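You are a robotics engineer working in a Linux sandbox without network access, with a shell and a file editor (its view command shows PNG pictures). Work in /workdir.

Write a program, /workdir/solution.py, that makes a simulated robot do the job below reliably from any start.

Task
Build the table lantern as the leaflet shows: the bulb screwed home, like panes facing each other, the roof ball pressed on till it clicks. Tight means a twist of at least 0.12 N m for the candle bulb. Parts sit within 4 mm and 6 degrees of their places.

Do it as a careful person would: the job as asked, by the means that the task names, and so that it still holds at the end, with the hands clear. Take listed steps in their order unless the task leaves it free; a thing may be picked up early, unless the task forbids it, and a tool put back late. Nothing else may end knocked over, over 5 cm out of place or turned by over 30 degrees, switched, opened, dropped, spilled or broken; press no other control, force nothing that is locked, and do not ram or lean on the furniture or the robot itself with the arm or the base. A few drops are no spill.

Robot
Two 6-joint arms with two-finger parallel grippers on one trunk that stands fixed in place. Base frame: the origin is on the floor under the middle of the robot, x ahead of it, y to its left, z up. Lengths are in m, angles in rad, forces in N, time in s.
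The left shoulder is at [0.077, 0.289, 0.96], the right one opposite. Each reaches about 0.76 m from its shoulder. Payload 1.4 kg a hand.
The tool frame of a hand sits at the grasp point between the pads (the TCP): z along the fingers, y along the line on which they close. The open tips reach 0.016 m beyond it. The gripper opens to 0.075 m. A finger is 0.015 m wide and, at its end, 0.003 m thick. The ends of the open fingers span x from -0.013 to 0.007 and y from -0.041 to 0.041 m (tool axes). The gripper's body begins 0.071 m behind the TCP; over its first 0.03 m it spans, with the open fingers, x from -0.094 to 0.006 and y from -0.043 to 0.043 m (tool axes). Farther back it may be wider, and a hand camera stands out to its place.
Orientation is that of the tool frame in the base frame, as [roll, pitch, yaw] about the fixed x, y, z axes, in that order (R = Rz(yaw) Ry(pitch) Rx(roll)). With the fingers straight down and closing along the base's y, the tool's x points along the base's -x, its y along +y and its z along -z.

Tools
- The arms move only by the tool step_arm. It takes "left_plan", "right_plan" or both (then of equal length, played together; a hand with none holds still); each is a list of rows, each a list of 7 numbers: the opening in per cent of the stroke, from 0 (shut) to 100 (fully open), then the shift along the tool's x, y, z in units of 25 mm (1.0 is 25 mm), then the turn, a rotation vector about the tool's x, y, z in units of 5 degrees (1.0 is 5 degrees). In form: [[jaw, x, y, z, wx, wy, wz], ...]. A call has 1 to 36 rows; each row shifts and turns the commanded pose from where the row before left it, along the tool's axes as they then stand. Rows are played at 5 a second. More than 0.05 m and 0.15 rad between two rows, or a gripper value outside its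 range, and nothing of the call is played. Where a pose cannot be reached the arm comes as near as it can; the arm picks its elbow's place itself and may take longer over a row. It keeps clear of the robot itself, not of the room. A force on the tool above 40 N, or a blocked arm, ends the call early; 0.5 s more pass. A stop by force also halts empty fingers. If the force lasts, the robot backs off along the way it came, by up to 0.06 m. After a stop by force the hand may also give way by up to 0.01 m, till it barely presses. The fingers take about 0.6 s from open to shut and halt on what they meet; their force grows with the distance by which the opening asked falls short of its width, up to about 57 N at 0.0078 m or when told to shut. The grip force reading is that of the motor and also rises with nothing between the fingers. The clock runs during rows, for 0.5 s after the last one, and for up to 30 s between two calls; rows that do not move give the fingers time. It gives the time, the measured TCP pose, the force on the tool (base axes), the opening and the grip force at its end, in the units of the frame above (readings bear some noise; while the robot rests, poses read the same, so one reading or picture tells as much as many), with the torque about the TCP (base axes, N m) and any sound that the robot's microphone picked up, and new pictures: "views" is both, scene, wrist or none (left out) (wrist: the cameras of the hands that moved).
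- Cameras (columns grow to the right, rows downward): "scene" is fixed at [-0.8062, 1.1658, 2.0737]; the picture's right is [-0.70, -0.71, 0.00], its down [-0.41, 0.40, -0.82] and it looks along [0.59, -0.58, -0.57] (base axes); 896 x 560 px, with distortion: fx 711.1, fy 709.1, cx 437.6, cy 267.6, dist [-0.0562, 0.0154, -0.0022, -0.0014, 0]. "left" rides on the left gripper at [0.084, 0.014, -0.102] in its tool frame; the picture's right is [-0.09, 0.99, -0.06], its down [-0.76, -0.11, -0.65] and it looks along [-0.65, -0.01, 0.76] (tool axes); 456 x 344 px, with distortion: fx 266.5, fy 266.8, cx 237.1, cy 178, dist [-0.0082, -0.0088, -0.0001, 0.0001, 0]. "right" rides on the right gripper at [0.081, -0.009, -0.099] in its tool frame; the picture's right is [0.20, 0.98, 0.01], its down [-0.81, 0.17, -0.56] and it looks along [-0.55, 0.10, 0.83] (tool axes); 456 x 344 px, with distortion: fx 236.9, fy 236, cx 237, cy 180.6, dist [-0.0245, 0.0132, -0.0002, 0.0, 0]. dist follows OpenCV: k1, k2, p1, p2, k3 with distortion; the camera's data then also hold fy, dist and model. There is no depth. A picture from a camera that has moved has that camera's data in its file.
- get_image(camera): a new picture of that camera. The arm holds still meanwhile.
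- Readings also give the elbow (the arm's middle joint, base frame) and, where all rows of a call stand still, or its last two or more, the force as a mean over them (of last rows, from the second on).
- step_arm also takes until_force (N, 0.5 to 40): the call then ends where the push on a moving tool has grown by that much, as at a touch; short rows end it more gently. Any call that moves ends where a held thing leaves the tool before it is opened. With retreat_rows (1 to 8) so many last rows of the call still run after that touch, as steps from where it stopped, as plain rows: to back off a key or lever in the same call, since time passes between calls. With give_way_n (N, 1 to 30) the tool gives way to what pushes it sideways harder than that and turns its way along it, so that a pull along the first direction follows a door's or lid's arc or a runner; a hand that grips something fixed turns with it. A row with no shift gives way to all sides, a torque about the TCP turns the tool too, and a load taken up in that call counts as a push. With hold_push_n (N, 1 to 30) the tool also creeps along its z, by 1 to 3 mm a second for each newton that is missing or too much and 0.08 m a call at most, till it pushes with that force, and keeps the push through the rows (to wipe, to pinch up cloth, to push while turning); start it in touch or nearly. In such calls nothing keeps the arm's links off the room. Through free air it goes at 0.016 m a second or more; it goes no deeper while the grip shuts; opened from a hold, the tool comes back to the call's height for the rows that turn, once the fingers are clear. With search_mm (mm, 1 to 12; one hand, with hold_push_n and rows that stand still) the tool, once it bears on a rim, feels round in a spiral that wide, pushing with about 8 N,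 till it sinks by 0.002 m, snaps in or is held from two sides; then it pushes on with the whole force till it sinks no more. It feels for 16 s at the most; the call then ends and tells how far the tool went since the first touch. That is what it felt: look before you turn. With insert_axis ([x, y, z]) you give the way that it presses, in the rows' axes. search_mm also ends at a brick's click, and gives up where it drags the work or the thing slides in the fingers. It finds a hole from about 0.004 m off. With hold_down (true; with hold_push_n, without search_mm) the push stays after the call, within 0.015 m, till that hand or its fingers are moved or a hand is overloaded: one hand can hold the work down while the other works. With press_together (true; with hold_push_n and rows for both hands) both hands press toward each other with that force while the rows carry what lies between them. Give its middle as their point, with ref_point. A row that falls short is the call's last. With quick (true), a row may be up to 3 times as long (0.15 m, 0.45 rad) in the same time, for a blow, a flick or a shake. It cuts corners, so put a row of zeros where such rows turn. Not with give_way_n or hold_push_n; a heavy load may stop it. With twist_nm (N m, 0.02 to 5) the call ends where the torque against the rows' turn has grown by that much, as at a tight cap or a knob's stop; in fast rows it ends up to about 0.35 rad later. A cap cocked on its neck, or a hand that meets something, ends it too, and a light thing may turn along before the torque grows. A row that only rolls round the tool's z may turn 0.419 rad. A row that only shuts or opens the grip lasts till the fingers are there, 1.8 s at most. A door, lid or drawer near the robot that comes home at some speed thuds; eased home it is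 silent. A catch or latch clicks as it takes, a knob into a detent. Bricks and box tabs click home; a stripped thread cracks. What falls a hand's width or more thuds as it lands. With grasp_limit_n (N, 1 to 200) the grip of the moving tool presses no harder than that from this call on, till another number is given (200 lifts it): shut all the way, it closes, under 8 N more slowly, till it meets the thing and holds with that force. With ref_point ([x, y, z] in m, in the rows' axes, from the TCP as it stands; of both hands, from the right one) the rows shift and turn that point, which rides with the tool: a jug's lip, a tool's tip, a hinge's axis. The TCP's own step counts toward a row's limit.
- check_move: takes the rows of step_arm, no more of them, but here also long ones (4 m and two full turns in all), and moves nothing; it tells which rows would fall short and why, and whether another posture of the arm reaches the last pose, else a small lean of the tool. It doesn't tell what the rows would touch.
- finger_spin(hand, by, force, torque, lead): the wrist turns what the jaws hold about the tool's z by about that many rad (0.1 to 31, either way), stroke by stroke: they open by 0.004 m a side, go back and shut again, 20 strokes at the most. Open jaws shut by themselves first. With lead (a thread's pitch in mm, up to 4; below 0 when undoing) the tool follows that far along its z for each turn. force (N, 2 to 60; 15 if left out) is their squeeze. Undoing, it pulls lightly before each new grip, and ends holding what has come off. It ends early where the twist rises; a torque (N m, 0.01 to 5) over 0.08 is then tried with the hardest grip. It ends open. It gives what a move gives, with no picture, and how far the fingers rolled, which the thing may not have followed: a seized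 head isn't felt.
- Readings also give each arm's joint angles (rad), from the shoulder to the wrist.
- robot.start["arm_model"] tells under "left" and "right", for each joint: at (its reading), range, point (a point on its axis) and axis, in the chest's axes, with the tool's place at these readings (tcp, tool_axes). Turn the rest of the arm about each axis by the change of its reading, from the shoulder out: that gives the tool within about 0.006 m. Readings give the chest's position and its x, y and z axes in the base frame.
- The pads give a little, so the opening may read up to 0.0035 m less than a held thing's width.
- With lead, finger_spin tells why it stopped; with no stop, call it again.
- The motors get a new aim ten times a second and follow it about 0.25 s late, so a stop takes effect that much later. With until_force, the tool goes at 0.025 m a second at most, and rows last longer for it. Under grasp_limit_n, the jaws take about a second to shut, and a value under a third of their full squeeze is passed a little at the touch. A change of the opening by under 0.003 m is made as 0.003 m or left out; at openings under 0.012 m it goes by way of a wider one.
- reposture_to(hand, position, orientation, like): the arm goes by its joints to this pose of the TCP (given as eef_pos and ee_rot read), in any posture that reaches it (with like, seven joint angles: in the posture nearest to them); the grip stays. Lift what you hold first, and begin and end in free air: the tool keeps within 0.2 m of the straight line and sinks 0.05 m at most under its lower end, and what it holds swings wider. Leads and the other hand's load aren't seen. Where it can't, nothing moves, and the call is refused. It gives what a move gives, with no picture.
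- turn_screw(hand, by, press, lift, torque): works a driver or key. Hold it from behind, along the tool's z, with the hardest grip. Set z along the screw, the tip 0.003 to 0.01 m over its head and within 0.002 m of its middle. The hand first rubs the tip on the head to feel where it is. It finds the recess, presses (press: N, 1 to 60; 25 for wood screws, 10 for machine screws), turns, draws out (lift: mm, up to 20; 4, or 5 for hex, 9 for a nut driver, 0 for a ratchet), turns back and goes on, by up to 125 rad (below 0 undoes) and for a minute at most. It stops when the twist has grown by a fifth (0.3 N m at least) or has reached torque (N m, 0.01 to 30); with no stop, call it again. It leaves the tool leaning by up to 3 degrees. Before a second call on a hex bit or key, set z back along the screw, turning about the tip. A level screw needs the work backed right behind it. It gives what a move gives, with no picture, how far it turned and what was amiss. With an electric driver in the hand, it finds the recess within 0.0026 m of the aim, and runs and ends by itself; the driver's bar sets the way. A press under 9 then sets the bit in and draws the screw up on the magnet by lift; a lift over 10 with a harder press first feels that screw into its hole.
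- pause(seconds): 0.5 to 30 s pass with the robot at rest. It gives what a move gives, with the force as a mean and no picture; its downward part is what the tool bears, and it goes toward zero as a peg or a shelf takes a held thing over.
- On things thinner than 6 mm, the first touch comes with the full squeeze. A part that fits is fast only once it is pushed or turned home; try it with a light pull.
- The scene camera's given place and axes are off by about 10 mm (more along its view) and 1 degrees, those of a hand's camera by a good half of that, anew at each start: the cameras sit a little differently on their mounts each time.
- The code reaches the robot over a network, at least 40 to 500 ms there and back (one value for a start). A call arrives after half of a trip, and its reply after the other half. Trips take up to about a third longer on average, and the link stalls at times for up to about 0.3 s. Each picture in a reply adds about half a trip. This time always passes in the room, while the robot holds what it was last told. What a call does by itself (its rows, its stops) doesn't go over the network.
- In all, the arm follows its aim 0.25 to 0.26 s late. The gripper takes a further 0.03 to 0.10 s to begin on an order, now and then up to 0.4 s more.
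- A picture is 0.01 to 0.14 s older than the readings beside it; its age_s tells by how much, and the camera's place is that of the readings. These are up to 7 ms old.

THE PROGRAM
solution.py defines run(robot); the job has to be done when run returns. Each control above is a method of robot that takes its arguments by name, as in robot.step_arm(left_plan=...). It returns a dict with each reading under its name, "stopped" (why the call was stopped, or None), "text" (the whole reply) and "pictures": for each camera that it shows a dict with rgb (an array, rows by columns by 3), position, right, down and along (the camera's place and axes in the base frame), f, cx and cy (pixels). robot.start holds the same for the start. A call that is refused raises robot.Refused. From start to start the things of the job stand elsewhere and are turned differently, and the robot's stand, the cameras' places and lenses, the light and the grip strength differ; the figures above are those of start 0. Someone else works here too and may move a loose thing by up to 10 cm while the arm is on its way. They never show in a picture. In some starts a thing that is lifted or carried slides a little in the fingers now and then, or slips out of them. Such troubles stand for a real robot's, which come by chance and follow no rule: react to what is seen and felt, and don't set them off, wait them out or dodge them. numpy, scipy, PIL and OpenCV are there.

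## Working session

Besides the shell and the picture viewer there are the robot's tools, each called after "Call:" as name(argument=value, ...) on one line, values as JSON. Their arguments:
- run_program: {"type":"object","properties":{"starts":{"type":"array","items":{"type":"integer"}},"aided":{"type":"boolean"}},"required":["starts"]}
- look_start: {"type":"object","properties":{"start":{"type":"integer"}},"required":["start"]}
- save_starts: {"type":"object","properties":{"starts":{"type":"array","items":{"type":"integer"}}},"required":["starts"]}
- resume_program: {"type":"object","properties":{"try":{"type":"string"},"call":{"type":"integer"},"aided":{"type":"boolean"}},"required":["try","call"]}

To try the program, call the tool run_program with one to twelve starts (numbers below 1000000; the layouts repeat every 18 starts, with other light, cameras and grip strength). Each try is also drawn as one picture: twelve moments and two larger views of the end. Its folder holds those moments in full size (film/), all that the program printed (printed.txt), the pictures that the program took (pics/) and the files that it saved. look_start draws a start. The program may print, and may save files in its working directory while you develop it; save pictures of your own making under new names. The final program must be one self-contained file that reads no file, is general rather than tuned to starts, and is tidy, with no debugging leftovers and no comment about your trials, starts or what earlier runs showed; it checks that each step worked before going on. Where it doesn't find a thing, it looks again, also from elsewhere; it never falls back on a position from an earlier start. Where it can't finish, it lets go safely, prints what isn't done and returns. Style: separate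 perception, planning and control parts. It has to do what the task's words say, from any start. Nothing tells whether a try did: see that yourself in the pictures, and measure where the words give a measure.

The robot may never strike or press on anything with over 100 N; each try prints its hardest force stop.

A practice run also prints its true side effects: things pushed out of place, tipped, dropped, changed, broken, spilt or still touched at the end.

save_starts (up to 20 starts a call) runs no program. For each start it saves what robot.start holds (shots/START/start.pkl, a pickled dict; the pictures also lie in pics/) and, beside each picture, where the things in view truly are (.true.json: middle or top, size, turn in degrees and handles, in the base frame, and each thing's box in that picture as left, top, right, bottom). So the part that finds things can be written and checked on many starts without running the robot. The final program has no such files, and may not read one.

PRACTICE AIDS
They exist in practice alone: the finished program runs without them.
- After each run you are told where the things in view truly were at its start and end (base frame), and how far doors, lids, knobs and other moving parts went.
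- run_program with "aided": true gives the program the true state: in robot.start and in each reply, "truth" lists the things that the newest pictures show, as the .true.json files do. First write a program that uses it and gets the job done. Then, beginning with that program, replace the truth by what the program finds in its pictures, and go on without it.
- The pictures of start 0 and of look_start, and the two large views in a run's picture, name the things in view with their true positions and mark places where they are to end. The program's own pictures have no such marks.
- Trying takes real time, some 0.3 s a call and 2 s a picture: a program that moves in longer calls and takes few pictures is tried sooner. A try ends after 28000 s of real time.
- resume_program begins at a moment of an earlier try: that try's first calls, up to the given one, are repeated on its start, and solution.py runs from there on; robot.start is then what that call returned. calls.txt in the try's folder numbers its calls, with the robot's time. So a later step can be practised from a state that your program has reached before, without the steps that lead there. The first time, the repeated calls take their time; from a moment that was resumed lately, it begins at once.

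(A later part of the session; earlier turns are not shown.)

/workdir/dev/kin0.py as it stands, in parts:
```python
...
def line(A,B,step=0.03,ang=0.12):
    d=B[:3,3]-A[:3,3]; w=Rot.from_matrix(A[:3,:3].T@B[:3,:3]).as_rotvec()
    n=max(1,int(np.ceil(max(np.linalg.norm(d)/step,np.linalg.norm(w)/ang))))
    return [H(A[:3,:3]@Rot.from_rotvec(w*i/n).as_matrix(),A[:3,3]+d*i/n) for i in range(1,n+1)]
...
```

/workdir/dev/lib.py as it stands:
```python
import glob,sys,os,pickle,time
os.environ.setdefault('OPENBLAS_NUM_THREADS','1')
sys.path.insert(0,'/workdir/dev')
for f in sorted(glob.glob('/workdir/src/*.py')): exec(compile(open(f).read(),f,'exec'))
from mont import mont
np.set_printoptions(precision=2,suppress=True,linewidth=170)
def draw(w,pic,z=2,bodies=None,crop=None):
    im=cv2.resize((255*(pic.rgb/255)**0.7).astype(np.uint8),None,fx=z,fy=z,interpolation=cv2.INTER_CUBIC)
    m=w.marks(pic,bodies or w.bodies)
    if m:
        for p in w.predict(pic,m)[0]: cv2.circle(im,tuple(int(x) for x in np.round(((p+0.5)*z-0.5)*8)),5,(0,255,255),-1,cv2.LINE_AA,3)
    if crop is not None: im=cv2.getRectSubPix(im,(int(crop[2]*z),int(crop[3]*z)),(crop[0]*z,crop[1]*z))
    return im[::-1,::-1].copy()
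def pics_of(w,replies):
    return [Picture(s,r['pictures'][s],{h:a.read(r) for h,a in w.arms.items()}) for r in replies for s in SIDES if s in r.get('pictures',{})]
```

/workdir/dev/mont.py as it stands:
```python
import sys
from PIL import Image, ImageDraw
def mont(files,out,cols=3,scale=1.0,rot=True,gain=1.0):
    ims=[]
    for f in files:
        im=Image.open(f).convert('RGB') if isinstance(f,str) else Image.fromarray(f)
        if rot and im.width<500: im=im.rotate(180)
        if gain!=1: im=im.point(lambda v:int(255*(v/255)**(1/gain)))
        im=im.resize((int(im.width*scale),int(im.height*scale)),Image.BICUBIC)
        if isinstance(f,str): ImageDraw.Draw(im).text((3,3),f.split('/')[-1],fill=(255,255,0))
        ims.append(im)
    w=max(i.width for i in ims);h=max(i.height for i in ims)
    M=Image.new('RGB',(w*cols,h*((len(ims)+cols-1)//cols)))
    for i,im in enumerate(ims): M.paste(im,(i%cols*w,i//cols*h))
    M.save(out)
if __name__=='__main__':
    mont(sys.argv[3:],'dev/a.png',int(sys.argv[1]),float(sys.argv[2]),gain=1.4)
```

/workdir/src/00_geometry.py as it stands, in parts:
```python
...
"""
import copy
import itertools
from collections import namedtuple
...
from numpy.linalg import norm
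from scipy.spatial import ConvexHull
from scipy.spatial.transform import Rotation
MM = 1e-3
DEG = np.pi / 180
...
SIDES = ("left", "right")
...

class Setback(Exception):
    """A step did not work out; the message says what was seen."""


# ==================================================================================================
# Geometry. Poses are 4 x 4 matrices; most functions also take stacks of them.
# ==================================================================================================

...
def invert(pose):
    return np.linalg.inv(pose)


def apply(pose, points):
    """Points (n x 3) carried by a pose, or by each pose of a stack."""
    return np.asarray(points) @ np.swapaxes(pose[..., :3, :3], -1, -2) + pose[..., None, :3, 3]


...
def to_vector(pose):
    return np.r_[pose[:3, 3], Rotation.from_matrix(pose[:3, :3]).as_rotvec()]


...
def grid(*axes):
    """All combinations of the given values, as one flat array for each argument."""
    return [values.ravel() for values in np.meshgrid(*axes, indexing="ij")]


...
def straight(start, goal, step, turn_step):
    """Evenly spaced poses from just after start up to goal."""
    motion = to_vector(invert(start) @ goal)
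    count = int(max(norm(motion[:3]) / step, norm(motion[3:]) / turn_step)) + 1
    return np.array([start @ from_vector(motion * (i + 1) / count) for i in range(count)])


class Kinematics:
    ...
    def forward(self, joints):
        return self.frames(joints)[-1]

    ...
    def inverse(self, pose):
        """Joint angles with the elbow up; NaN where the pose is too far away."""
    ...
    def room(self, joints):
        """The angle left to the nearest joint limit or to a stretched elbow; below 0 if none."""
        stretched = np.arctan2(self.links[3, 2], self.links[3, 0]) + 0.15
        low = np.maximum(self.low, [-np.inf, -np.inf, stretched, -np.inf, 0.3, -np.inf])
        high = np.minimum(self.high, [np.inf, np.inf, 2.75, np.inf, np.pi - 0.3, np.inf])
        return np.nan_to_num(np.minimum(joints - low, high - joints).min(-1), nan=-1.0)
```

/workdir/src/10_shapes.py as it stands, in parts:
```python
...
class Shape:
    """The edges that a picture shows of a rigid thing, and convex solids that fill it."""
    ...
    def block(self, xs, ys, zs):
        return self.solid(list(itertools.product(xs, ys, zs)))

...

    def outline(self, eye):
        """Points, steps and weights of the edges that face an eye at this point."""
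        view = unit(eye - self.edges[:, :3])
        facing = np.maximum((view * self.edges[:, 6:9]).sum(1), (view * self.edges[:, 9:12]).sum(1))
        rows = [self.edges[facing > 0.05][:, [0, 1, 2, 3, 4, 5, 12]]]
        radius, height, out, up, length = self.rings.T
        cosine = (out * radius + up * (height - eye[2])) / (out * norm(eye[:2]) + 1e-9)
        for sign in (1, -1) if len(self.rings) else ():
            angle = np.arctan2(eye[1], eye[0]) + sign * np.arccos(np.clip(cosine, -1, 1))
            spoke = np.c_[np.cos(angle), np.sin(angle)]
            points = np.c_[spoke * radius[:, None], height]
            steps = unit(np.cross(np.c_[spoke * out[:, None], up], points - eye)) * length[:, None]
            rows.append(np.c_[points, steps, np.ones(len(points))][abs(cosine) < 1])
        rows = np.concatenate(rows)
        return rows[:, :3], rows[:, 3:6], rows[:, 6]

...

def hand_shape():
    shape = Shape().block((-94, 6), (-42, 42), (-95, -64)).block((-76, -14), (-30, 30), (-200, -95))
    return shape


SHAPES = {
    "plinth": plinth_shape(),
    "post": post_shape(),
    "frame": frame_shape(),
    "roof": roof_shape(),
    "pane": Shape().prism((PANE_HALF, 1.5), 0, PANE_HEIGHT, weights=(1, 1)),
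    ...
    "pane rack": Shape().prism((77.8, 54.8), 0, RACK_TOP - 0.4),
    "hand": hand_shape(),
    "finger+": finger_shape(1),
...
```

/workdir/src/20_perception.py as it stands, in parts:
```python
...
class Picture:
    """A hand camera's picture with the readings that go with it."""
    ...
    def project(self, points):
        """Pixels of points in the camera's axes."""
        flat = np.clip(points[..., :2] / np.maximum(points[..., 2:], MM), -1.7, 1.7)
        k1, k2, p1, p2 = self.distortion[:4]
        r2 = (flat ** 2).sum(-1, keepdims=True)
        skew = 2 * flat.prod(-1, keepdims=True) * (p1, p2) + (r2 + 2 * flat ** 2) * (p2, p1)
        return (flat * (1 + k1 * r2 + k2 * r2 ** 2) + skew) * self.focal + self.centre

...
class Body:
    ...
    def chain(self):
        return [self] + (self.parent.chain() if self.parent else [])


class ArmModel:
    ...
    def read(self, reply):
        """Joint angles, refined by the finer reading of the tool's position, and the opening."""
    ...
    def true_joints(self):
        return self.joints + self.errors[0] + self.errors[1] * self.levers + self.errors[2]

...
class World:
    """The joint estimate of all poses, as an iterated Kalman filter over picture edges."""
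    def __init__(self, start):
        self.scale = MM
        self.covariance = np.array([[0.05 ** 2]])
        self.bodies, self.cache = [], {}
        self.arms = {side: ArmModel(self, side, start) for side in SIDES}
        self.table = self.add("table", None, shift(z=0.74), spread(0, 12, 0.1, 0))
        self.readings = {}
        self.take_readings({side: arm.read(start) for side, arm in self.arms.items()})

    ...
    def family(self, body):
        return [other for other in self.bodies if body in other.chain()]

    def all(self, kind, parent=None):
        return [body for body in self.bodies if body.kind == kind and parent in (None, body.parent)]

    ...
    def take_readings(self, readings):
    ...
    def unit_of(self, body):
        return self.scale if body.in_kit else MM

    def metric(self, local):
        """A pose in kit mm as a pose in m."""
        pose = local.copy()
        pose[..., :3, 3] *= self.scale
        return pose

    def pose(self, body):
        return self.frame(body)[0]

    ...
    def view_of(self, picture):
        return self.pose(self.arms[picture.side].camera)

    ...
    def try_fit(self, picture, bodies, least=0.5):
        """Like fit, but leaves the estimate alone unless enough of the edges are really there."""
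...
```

```bash
cd /workdir && python -c "
import pickle,numpy as np
np.set_printoptions(precision=2,suppress=True,linewidth=200)
rec=pickle.load(open('runs/006_start0/rec.pkl','rb'))
f=lambda v:' '.join('%5.1f'%x for x in v)
for t,d,r in rec[:39]: print('%-5s %4.1f'%(t,d.max()),f(r['left'][:6]),'|',f(r['left'][6:]),'||',f(r['right'][:6]))
for tag in ('exc','excrot','fast','vert'):
  for h in ('left','right'):
    A=np.array([r[h]-np.r_[d,np.zeros(6)] for t,d,r in rec if t==tag]);print(tag,h,f(A.mean(0)),'sd',f(A.std(0)))
"
```

```text
zero   0.0  -1.7   0.6   1.6   3.1  -1.2   2.0 |   2.3  -7.1   3.6   3.9   4.0   3.6 ||  -2.3  -3.4   0.9  -6.9   5.8 -13.8
zero   0.0  -1.7   0.6   1.6   3.1  -1.2   2.0 |   2.3  -7.1   3.6   3.9   4.0   3.6 ||  -2.3  -3.4   0.9  -6.9   5.8 -13.8
zero   0.0  -1.7   0.6   1.6   3.1  -1.2   2.0 |   2.3  -7.1   3.6   3.9   4.0   3.6 ||  -2.3  -3.4   0.9  -6.9   5.8 -13.8
zero   0.0  -1.7   0.6   1.6   3.1  -1.2   2.0 |   2.3  -7.1   3.6   3.9   4.0   3.6 ||  -2.3  -3.4   0.9  -6.9   5.8 -13.8
pitch  2.0  -1.7   0.6   1.6   3.1  -1.2   2.0 |   2.7  -8.8   6.0   1.6   5.1   3.9 ||  -2.3  -3.4   0.9  -6.9   5.8 -13.8
pitch  4.0  -1.7   0.6   1.6   3.1  -1.2   2.0 |   3.2 -10.5   8.3  -0.8   6.1   4.2 ||  -2.3  -3.4   0.9  -6.9   5.8 -13.8
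pitch  6.0  -1.7   0.8   1.5   0.0   1.0   3.5 |   1.4 -12.1  10.9  -3.1   3.3   4.4 ||  -2.3  -3.4   0.9  -6.9   5.8 -13.8
pitch  8.0  -1.7   0.8   1.5   0.0   1.0   3.5 |   1.8 -13.9  13.2  -5.5   4.3   4.7 ||  -2.3  -3.4   0.9  -6.9   5.8 -13.8
pitch 10.0  -1.7   0.8   1.5   0.0   1.0   3.5 |   2.2 -15.6  15.6  -7.9   5.3   4.9 ||  -0.6  -2.8   0.7  -6.2   9.7 -13.8
pitch 12.0  -1.3   1.1   1.5   2.7   6.4   4.9 |   1.4 -10.5   8.5  -1.5   6.1   5.3 ||  -0.6  -2.8   0.7  -6.2   9.7 -13.8
pitch 14.0  -0.3   0.5   1.6   2.8   6.5   4.9 |   1.7  -7.4   3.9  -1.8   7.1   5.6 ||  -0.6  -2.8   0.7  -6.2   9.7 -13.8
pitch 16.0  -0.4   0.2   1.6   3.1   6.2   3.8 |   3.3  -9.1   6.2  -4.2   8.5   5.7 ||  -0.7  -2.8   0.6  -4.3  10.7 -14.2
pitch 18.0  -0.4   0.2   1.6   3.1   6.2   3.8 |   3.7 -10.8   8.6  -6.6   9.6   6.0 ||  -0.7  -2.8   0.6  -4.3  10.7 -14.2
pitch 20.0  -1.1   0.2   1.7   0.2  13.6  -0.5 |   2.3 -10.0   6.9  -2.5   3.5   1.3 ||  -0.7  -2.8   0.6  -4.3  10.7 -14.2
pitch 22.0  -1.1   0.3   1.7   1.8  13.0  -0.7 |   3.3 -11.6   9.4  -4.8   6.3   1.6 ||  -0.5  -2.5  -0.4  -8.0  17.4 -13.2
pitch 24.0  -0.5   0.5   1.3   5.1  18.8   0.5 |   2.6  -5.1   1.7   1.3   7.4   1.9 ||  -0.5  -2.4   0.1  -6.5  19.4 -13.6
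pitch 26.0  -0.6   0.3   1.3   5.3  18.6  -0.2 |   3.7  -6.8   4.0  -1.2   8.6   2.1 ||  -0.5  -2.4   0.1  -6.5  19.4 -13.6
pitch 28.0  -0.6   0.3   1.3   5.3  18.6  -0.2 |   4.1  -8.5   6.4  -3.6   9.6   2.4 ||  -0.6  -2.5   0.4  -6.3  18.7 -13.8
back   0.0   0.2  -0.0  -3.8   3.6  12.2  -0.4 |  -1.5  13.7  -3.9   2.5  -3.1  -1.3 ||   1.1  -1.8  -3.3  -3.6   8.5 -13.1
y      0.4   0.2  -0.1  -3.8   3.6  12.2  -0.6 |  -0.4  14.5  -5.0   2.9  -3.0  -0.4 ||   1.1  -1.8  -3.3  -3.6   8.6 -13.1
y      0.8   0.4   0.1  -2.8   2.4   9.5   0.1 |  -0.1  12.3  -6.0   3.1  -2.6   0.4 ||   1.0  -1.1  -3.4  -3.7   8.5 -11.3
y      1.2   0.4   0.1  -2.8   2.4   9.5   0.1 |   0.8  13.1  -7.1   3.4  -2.4   1.3 ||   1.0  -1.1  -3.4  -3.7   8.5 -11.3
y      1.6   0.4   0.2  -2.8   2.4   9.4   0.3 |   1.5  13.9  -8.2   3.7  -2.2   2.2 ||   0.8  -0.5  -3.3  -3.8   8.5  -9.4
y      2.0   0.4   0.2  -2.8   2.4   9.4   0.3 |   2.5  14.7  -9.3   4.0  -2.0   3.1 ||   0.5   0.2  -3.4  -3.9   8.9  -7.5
y      2.4   0.0   1.4  -2.8   3.1  10.7   0.6 |   1.1  13.2  -7.1   4.8  -2.2   2.1 ||   0.5   0.2  -3.4  -3.9   8.9  -7.5
y      2.8   0.0   1.4  -2.8   3.1  10.7   0.6 |   2.1  13.9  -8.2   5.1  -2.0   3.0 ||   0.5   0.2  -3.4  -3.9   8.9  -7.5
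y      3.2   0.0   1.4  -2.8   3.1  10.7   0.6 |   3.0  14.7  -9.2   5.3  -1.9   3.9 ||   0.4   0.7  -3.4  -3.7   8.8  -6.1
y      3.6   0.0   1.4  -2.8   3.1  10.7   0.6 |   3.9  15.5 -10.3   5.6  -1.7   4.8 ||   0.4   0.7  -3.4  -3.7   8.8  -6.1
y      4.0  -0.4   2.7  -2.6   3.6  10.6   0.9 |   2.5  12.5  -6.8   5.3  -1.4   3.7 ||   0.0   2.1  -3.3  -3.7   8.5  -2.3
y      4.4  -0.4   2.7  -2.7   3.7  10.7   0.9 |   3.4  13.3  -7.8   5.6  -1.2   4.6 ||   0.0   2.1  -3.3  -3.7   8.5  -2.3
y      4.8  -1.0   3.1  -3.7   4.3  11.8   1.0 |   4.2  12.7  -2.7   2.4  -1.0   5.5 ||   0.0   2.1  -3.3  -3.7   8.5  -2.3
y      5.2  -1.0   3.5  -3.2   3.4  10.7   1.2 |   4.0  11.3  -2.9   2.6  -1.3   5.5 ||  -0.3   2.3  -3.3  -3.6  10.1  -3.7
y      5.6  -0.7   3.7  -3.6   3.6  10.6   2.9 |   4.2  12.6  -3.0   1.4  -0.7   7.3 ||  -0.3   2.3  -3.2  -3.6  10.0  -3.7
y      6.0  -0.4   4.2  -3.6   3.8  10.4   3.1 |   3.9  13.4  -4.1   1.6  -0.5   7.2 ||  -0.3   2.3  -3.2  -3.6  10.0  -3.7
y      6.4  -0.5   4.2  -3.5   3.7  10.4   3.1 |   4.9  14.0  -5.1   2.0  -0.3   8.1 ||  -0.3   2.8  -3.4  -3.6   9.1  -2.3
y      6.8  -0.7   5.1  -3.5   3.9  10.3   2.8 |   4.1  12.3  -3.1   1.7  -0.3   7.1 ||  -0.5   3.5  -3.4  -3.1   9.5  -1.5
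y      7.2  -0.6   4.9  -3.4   3.9  10.5   2.7 |   5.2  13.8  -5.2   2.4  -0.2   8.0 ||  -0.7   4.1  -3.3  -3.3   9.4   0.2
y      7.6  -1.1   5.3  -3.2   3.8  10.2   2.8 |   6.0  11.7  -3.4   2.4  -0.0   8.9 ||  -0.9   4.6  -3.4  -3.3   9.9  -0.3
y      8.0  -0.7   6.0  -3.1   4.1   9.9   2.9 |   4.8  12.3  -4.4   2.7   0.2   7.8 ||  -1.5   5.5  -3.3  -2.8  11.8  -1.0
exc left  -3.1   1.4   0.7  -0.6   4.0  -2.5  -0.3 -10.4  11.8   1.9  -2.9  -2.3 sd   0.5   0.5   0.4   0.9   1.2   1.4   1.4   1.2   2.2   1.7   0.4   0.5
exc right  -2.2  -0.2   1.9  -1.3   0.2  -7.7   1.6  -9.0   4.5   3.5   2.9   9.1 sd   0.9   0.5   0.9   1.1   3.8   0.8   1.4   1.6   3.1   1.9   0.5   1.4
excrot left  -0.7  -0.9   2.1   0.6  -3.9   7.2   3.7  -3.9  -3.0   3.8   4.4  10.4 sd   0.5   0.5   1.1   1.8   2.2   2.2   1.5   2.4   2.5   3.0   0.8   2.4
excrot right   0.7   2.9   2.4   7.7  -1.1   3.6   3.8   1.7 -11.5   6.4  -7.0   1.5 sd   0.2   0.6   1.0   1.6   2.6   1.6   1.4   2.5   2.8   2.7   1.8   1.8
fast left  -2.8   0.1   0.9   5.6   1.8  -3.1   5.4  -6.0   4.6   5.7   4.3   1.6 sd   0.7   0.9   0.7   0.3   0.7   1.2   2.0   3.3   4.5   2.4   0.5   2.2
fast right  -0.5   1.6   3.5   0.7  -1.2  -2.2   4.4  -2.9  -9.9  10.3   0.9   6.7 sd   1.4   0.7   1.4   1.8   5.5   0.7   1.5   2.9   4.1   2.3   0.9   1.3
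vert left  -0.3  -2.2   2.9   1.2  -4.4  -2.2   7.0  -0.3 -11.3   8.4   4.0   4.1 sd   0.3   0.4   1.1   1.6   2.8   1.2   1.0   3.2   1.8   1.4   0.4   1.8
vert right   1.9   1.4   3.3  -1.0  -4.2  -2.3   3.2   3.8 -18.0   9.5   3.0   5.1 sd   0.6   0.5   1.3   0.9   2.7   1.0   1.5   3.5   1.9   1.7   0.5   2.1
```

```bash
cd /workdir && cat > src/30_planning.py <<'E'


# ==================================================================================================
# Planning
# ==================================================================================================

STROKE = 0.075
MARGINS = np.array([1.5, 4, 8, 14, 24]) * MM
HAND_POINTS = np.r_[SHAPES["hand"].surface(13), SHAPES["camera mount"].surface(11)] * MM
FINGER_POINTS = SHAPES["finger+"].surface(6) * MM
LINK_POINTS = {2: Shape().block((0, 270), (-35, 35), (20, 95)).surface(45) * MM,
               3: Shape().block((-35, 115), (-42, 42), (-45, 70)).surface(35) * MM}


def hand_points(*widths):
    fingers = [(FINGER_POINTS + (0, width / 2, 0)) * (1, sign, 1)
               for width in widths for sign in (1, -1)]
    return np.concatenate([HAND_POINTS] + fingers)


def arm_points(arm, joints, tool_points):
    frames = arm.kinematics.frames(joints)
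    return np.concatenate([apply(frames[-1], tool_points)]
                          + [apply(frames[i], points) for i, points in LINK_POINTS.items()], -2)


class Relief:
    """A height map of the bench. Beyond the surveyed ground it rises, as anything may stand there."""

    CELL, ORIGIN, SHAPE = 2 * MM, np.array([-0.2, -0.9]), (600, 900)

    def __init__(self, world, ignore=()):
        self.x, self.y = np.indices(self.SHAPE) * self.CELL + self.ORIGIN[:, None, None]
        free = self.cover(np.r_[world.ground, [(-0.2, -0.6), (-0.2, 0.6), (0.2, -0.5), (0.2, 0.5)]])
        beyond = cv2.distanceTransform(1 - free, cv2.DIST_L2, 3) * self.CELL
        self.heights = world.table_height() + np.clip(1.3 * (beyond - 0.04), 0, 0.27)
        self.heights[(self.x < 0.15) & (abs(self.y) < 0.42)] = 0.93
        self.heights[(self.x < 0.1) & (abs(self.y) < 0.12)] = 2
        for body in world.family(world.table):
            if not set(body.chain()) & set(ignore):
                self.draw(body.shape, world.pose(body), world.unit_of(body))
        self.levels = None

    def cells(self, points):
        cells = np.round((points[..., :2] - self.ORIGIN) / self.CELL).astype(np.int32)
        return np.clip(cells, 0, np.array(self.SHAPE, np.int32) - 1)

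    def cover(self, points):
        hull = cv2.convexHull(self.cells(points)[:, ::-1].copy())
        return cv2.fillConvexPoly(np.zeros(self.SHAPE, np.uint8), hull, 1)

    def draw(self, shape, pose, size):
        for corners, planes in zip(shape.corners, shape.solids):
            points = apply(pose, corners * size)
            under = np.nonzero(self.cover(points))
            normals = planes[:, :3] @ pose[:3, :3].T
            offsets = planes[:, 3] * size - normals @ pose[:3, 3]
            roofs = normals[:, 2] > 0.3
            tops = -(np.c_[self.x[under], self.y[under]] @ normals[roofs, :2].T + offsets[roofs])
            tops = np.minimum((tops / normals[roofs, 2]).min(1), points[:, 2].max())
            self.heights[under] = np.maximum(self.heights[under], tops)
        self.levels = None
        return self

    def clearance(self, points):
        """For each set of points, the largest of the margins that all of them keep."""
        if self.levels is None:
            self.levels = []
            for margin in MARGINS:
                disc = cv2.getStructuringElement(cv2.MORPH_ELLIPSE,
                                                 (2 * int(margin / self.CELL + 0.3) + 1,) * 2)
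                self.levels.append(cv2.dilate(self.heights.astype(np.float32), disc).ravel() + margin)
        cells = self.cells(points) @ (self.SHAPE[1], 1)
        return np.max([margin * (points[..., 2] > level[cells]).all(-1)
                       for margin, level in zip(MARGINS, self.levels)], 0)


class Space:
    """Where one arm may go, with the other arm standing where it is."""

    def __init__(self, world, side, ignore=()):
        self.arm = world.arms[side]
        self.relief = Relief(world, ignore)
        self.points = self.tool_points(world, self.arm)
        other = world.arms[other_side(side)]
        self.other = cKDTree(arm_points(other, other.true_joints(), self.tool_points(world, other)))

    @staticmethod
    def tool_points(world, arm):
        to_tool = invert(world.pose(arm.hand))
        load = [apply(to_tool @ world.pose(body), body.shape.surface(8) * world.scale)
                for body in world.family(arm.hand) if body.in_kit]
        return np.concatenate([hand_points(arm.width)] + load)

    def clearance(self, joints):
        joints = np.nan_to_num(joints, nan=9)
        points = arm_points(self.arm, joints, self.points)
        apart = self.other.query(points[:, ::9], distance_upper_bound=0.08)[0].min(1) - 0.045
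        inward = norm(points[:, :len(self.points), :2] - self.arm.kinematics.base[:2], axis=2).min(1)
        clearance = np.minimum(self.relief.clearance(points), np.minimum(apart, inward - 0.075))
        return np.where(self.arm.room(joints) > 0.03, np.maximum(clearance, 0), -1)

    def route(self, start, goal):
        """Joint waypoints of a free way; near its two ends it may be as tight as they are."""
        ends = np.array([start, goal])
        tightness = np.maximum(self.clearance(ends), 0)

        def free(a, b):
            way = np.linspace(a, b, int(joint_distance(a, b) / 0.012) + 3)[1:-1]
            needed = np.min(0.5 * tightness + 0.25 * (joint_distance(way[:, None], ends) - 0.02), 1)
            return (self.clearance(way) >= np.clip(needed, 0, 0.02)).all()

        way = [start, goal] if free(start, goal) else self.explore(start, goal, free)
        waypoints = [start]
        while len(way) > 1:
            way = way[next((i for i in range(len(way) - 1, 1, -1) if free(way[0], way[i])), 1):]
            waypoints.append(way[0])
        return waypoints

    @staticmethod
    def explore(start, goal, free):
        """Grows a random tree from either end, more widely as it goes on, till they meet."""
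        random = np.random.default_rng(0)
        trees = [[[start]], [[goal]]]
        for count in range(1500):
            tree, other = trees[count % 2], trees[1 - count % 2]
            width = min(0.12 + count / 300, 0.9)
            aim = (start + (goal - start) * random.random()
                   + width * (random.normal(size=6) - (0, 1, 0.3, 0, 0, 0)))
            branch = min(tree, key=lambda way: joint_distance(way[-1], aim))
            stride = min(1, random.uniform(0.03, 0.25) / joint_distance(branch[-1], aim))
            step = branch[-1] + (aim - branch[-1]) * stride
            if free(branch[-1], step):
                tree.append(branch + [step])
                rest = min(other, key=lambda way: joint_distance(way[-1], step))
                if free(step, rest[-1]):
                    return (tree[-1] + rest[::-1])[::-1 if count % 2 else 1]
        raise Setback("no free way for the arm")


def joint_distance(a, b):
    """Roughly how far the hand travels between two postures, in m."""
    return norm((a - b) * (0.5, 0.5, 0.4, 0.3, 0.25, 0.15), axis=-1)
E
cat > src/40_control.py <<'E'


# ==================================================================================================
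# Control
# ==================================================================================================

class Drive:
    """Moves the arms. Aims lead the wanted joint angles by the lag that friction causes."""

    LAG = np.array([4, 10, 6, 3.5, 4.5, 5]) * 1e-3

    def __init__(self, robot, world):
        self.robot, self.world, self.reply = robot, world, robot.start
        self.aims = {side: arm.joints for side, arm in world.arms.items()}
        self.drift = {side: np.zeros(6) for side in SIDES}
        self.jaws = {side: arm.width for side, arm in world.arms.items()}
        self.sounds = ""

    def take(self, reply):
        """Takes in the readings of a reply and returns its pictures."""
        self.reply = reply
        self.sounds += " ".join(line for line in reply["text"].lower().splitlines() if "sound" in line or "heard" in line)
        self.world.take_readings({side: arm.read(reply) for side, arm in self.world.arms.items()})
        return [Picture(side, data, self.world.readings)
                for side, data in reply.get("pictures", {}).items() if side in SIDES]

    def picture(self, side):
        return self.take(self.robot.get_image(camera=side))[0]

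    def resync(self, side):
        self.aims[side], self.drift[side] = self.world.arms[side].joints, np.zeros(6)

    def tool(self, side):
        return self.world.pose(self.world.arms[side].hand)

    def lead(self, side):
        return self.aims[side] - self.drift[side] - self.world.arms[side].joints

    def send(self, side, aims, **options):
        """Plays joint aims as rows; tells whether all of them were played."""
        kinematics = self.world.arms[side].kinematics
        jaw = float(np.clip(100 * self.jaws[side] / STROKE, 0, 100))
        for chunk in np.array_split(aims, (len(aims) - 1) // 36 + 1):
            poses = kinematics.forward(np.r_[[self.aims[side]], chunk])
            steps = [to_vector(invert(a) @ b) for a, b in zip(poses, poses[1:])]
            rows = [[jaw] + (step / np.repeat([25 * MM, 5 * DEG], 3)).tolist() for step in steps]
            self.take(self.robot.step_arm(**{side + "_plan": rows}, **options))
            self.aims[side] = chunk[-1]
            if self.reply["stopped"] or "out of reach" in self.reply["text"]:
                self.resync(side)
                return False
        return True

    def follow(self, side, way, **options):
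        """Moves through true joint angles, one row each."""
        arm = self.world.arms[side]
        last, lead, aims = arm.joints, self.lead(side), []
        for reading in map(arm.reading_for, way):
            move = reading - last
            wanted = np.sign(move) * self.LAG
            rate = np.where((wanted - lead) * move > 0, self.LAG / 0.8e-3, 0.5)
            lead = lead + np.clip(wanted - lead, -rate * abs(move), rate * abs(move))
            aims.append(reading + lead + self.drift[side])
            last = reading
        return self.send(side, np.array(aims), **options)

    def posture(self, side, pose):
        arm = self.world.arms[side]
        return arm.kinematics.inverse(pose @ invert(arm.hand.local))

    def glide(self, side, goal, speed=0.06, **options):
        """Moves the tool in a straight line."""
        way = self.posture(side, straight(self.tool(side), goal, speed / 5, 0.08))
        if self.world.arms[side].room(way).min() < 0:
            raise Setback("the %s arm is at the end of its reach" % side)
        return self.follow(side, way, **options)

    def travel(self, side, goal):
        """Moves the tool to a pose by a free way."""
        arm = self.world.arms[side]
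        waypoints = np.array(Space(self.world, side).route(arm.true_joints(), self.posture(side, goal)))
        way = []
        for start, end in zip(waypoints, waypoints[1:]):
            count = int(max(joint_distance(start, end) / 0.018, abs(end - start).max() / 0.06)) + 3
            while True:
                eased = (1 - np.cos(np.linspace(0, np.pi, count))) / 4 + np.linspace(0, 0.5, count)
                leg = start + np.outer(eased, end - start)
                poses = arm.kinematics.forward(leg)
                steps = np.array([to_vector(step) for step in invert(poses[:-1]) @ poses[1:]])
                if (norm(steps.reshape(-1, 2, 3), axis=2) < (0.033, 0.11)).all():
                    break
                count += 2
            way += list(leg[1:])
        if not self.follow(side, way):
            raise Setback("the %s arm was stopped on its way" % side)
        excess = self.lead(side) - np.clip(self.lead(side), -1.3 * self.LAG, 1.3 * self.LAG)
        self.drift[side] = self.drift[side] + excess

    def set_jaws(self, side, width, force=200):
        self.jaws[side] = width
        self.send(side, np.array([self.aims[side]] * 3), grasp_limit_n=force)
        return self.world.arms[side].width
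E
python - <<'E'
import re
p='src/10_shapes.py';s=open(p).read()
s=s.replace('''    def outline(self, eye):''','''    @functools.lru_cache(maxsize=None)
    def surface(self, spacing):
        """Points all over the solids."""
        points = list(self.corners)
        for corners in self.corners:
            for triangle in corners[ConvexHull(corners).simplices]:
                count = int(2 * np.ptp(triangle, axis=0).max() / spacing) + 2
                a, b = grid(*[np.linspace(0, 1, count)] * 2)
                points.append((np.c_[a, b, 1 - a - b] @ triangle)[a + b <= 1])
        points = np.concatenate(points)
        return points[np.sort(np.unique(np.round(points / spacing), axis=0, return_index=True)[1])]

    def outline(self, eye):''')
s=s.replace('''def hand_shape():
    shape = Shape().block((-94, 6), (-42, 42), (-95, -64)).block((-76, -14), (-30, 30), (-200, -95))
    return shape


''','')
s=s.replace('''    "hand": hand_shape(),''','''    "hand": Shape().block((-94, 6), (-43, 43), (-97, -66)).block((-76, -12), (-32, 32), (-200, -97)),
    "camera mount": Shape().block((62, 112), (-38, 38), (-132, -84)).block((0, 62), (-20, 20), (-135, -105)),''')
open(p,'w').write(s)
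p='src/00_geometry.py';s=open(p).read()
s=s.replace('import copy\n','import functools\n').replace('import ConvexHull','import ConvexHull, cKDTree')
s=s.replace('''class Setback(Exception):
    """A step did not work out; the message says what was seen."""
''','''class Setback(Exception):
    """A step did not work out; the message says what was seen."""


def other_side(side):
    return SIDES[side == "left"]
''')
open(p,'w').write(s)
p='src/20_perception.py';s=open(p).read()
s=s.replace('''        self.readings = {}
''','''        self.ground = np.zeros((0, 2))      # points of the table on which the kit was found
        self.readings = {}
''')
s=s.replace('''    def metric(self, local):''','''    def table_height(self):
        return self.table.local[2, 3]

    def metric(self, local):''')
open(p,'w').write(s)
E
cat > dev/t2.py <<'E'
from lib import *
L=pickle.load(open('runs/005_start15/log.pkl','rb'));w=World(L[0][1])
P=pics_of(w,[e[1] for e in L if e[0]=='mut']);ims=[]
print(len(HAND_POINTS),len(FINGER_POINTS),[len(v) for v in LINK_POINTS.values()])
for i in (1,2,4,6,7,8):
    p=P[i];w.take_readings(p.readings);a=w.arms['left'];w.try_fit(p,w.arms['right'].fingers);print(w.try_fit(p,a.fingers).values())
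    im=draw(w,p)[::-1,::-1].copy();V=invert(w.view_of(p))@w.pose(a.hand)
    for c in SHAPES['hand'].corners+SHAPES['camera mount'].corners:
        for x,y in itertools.combinations(c,2):
            if (x!=y).sum()==1:
                u=p.project(apply(V,np.array([x,y])*MM))*2;cv2.line(im,tuple(int(k) for k in u[0]),tuple(int(k) for k in u[1]),(255,0,255),1)
    ims.append(im[::-1,::-1].copy())
mont(ims,'dev/a.png',3,0.55)
for s in range(18):
    w=World(pickle.load(open(f'shots/{s}/start.pkl','rb')));print([a.camera.local[:3,3]*1e3 for a in w.arms.values()],end=' ')
E
python dev/t2.py | tr -d 'ary()'
```

```text
499 509 [58, 54]
dict_vlues[]
dict_vlues[]
dict_vlues[]
dict_vlues[]
dict_vlues[]
dict_vlues[]
[[  83.85,   13.63, -101.52], [  81.96,   -9.54, -100.03]] [[  84.53,    8.4 , -104.68], [  89.02,   -3.77, -103.85]] [[ 81.38,   1.64, -98.06], [  81.22,  -12.01, -100.67]] [[ 82.79,   2.35, -99.32], [ 75.76, -11.62, -99.29]] [[ 79.77,   8.93, -98.9 ], [  83.89,   -6.38, -101.26]] [[ 84.99,   3.08, -99.18], [  82.62,   -3.36, -103.92]] [[  85.83,   12.88, -103.92], [ 78.2 ,  -3.4 , -99.57]] [[  79.73,    8.97, -100.17], [  85.6 ,  -13.65, -105.1 ]] [[ 85.02,   2.44, -99.01], [  85.72,  -13.79, -101.49]] [[ 76.69,   5.23, -99.44], [  84.1 ,   -6.18, -101.87]] [[  78.81,    4.14, -102.46], [  83.2 ,   -8.15, -104.44]] [[  80.28,    8.63, -103.78], [  78.18,   -4.71, -100.81]] [[  86.17,    9.19, -102.72], [  84.6 ,   -9.39, -101.93]] [[  85.07,    9.39, -102.61], [ 81.29,  -8.37, -99.45]] [[ 81.11,   2.26, -98.55], [  81.8 ,  -13.71, -103.62]] [[  79.51,    9.93, -101.03], [  79.7 ,   -9.16, -102.64]] [[  87.46,    8.8 , -103.89], [  82.28,  -14.8 , -100.96]] [[  83.7 ,    4.17, -104.42], [ 83.52,  -2.96, -99.58]] 
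```

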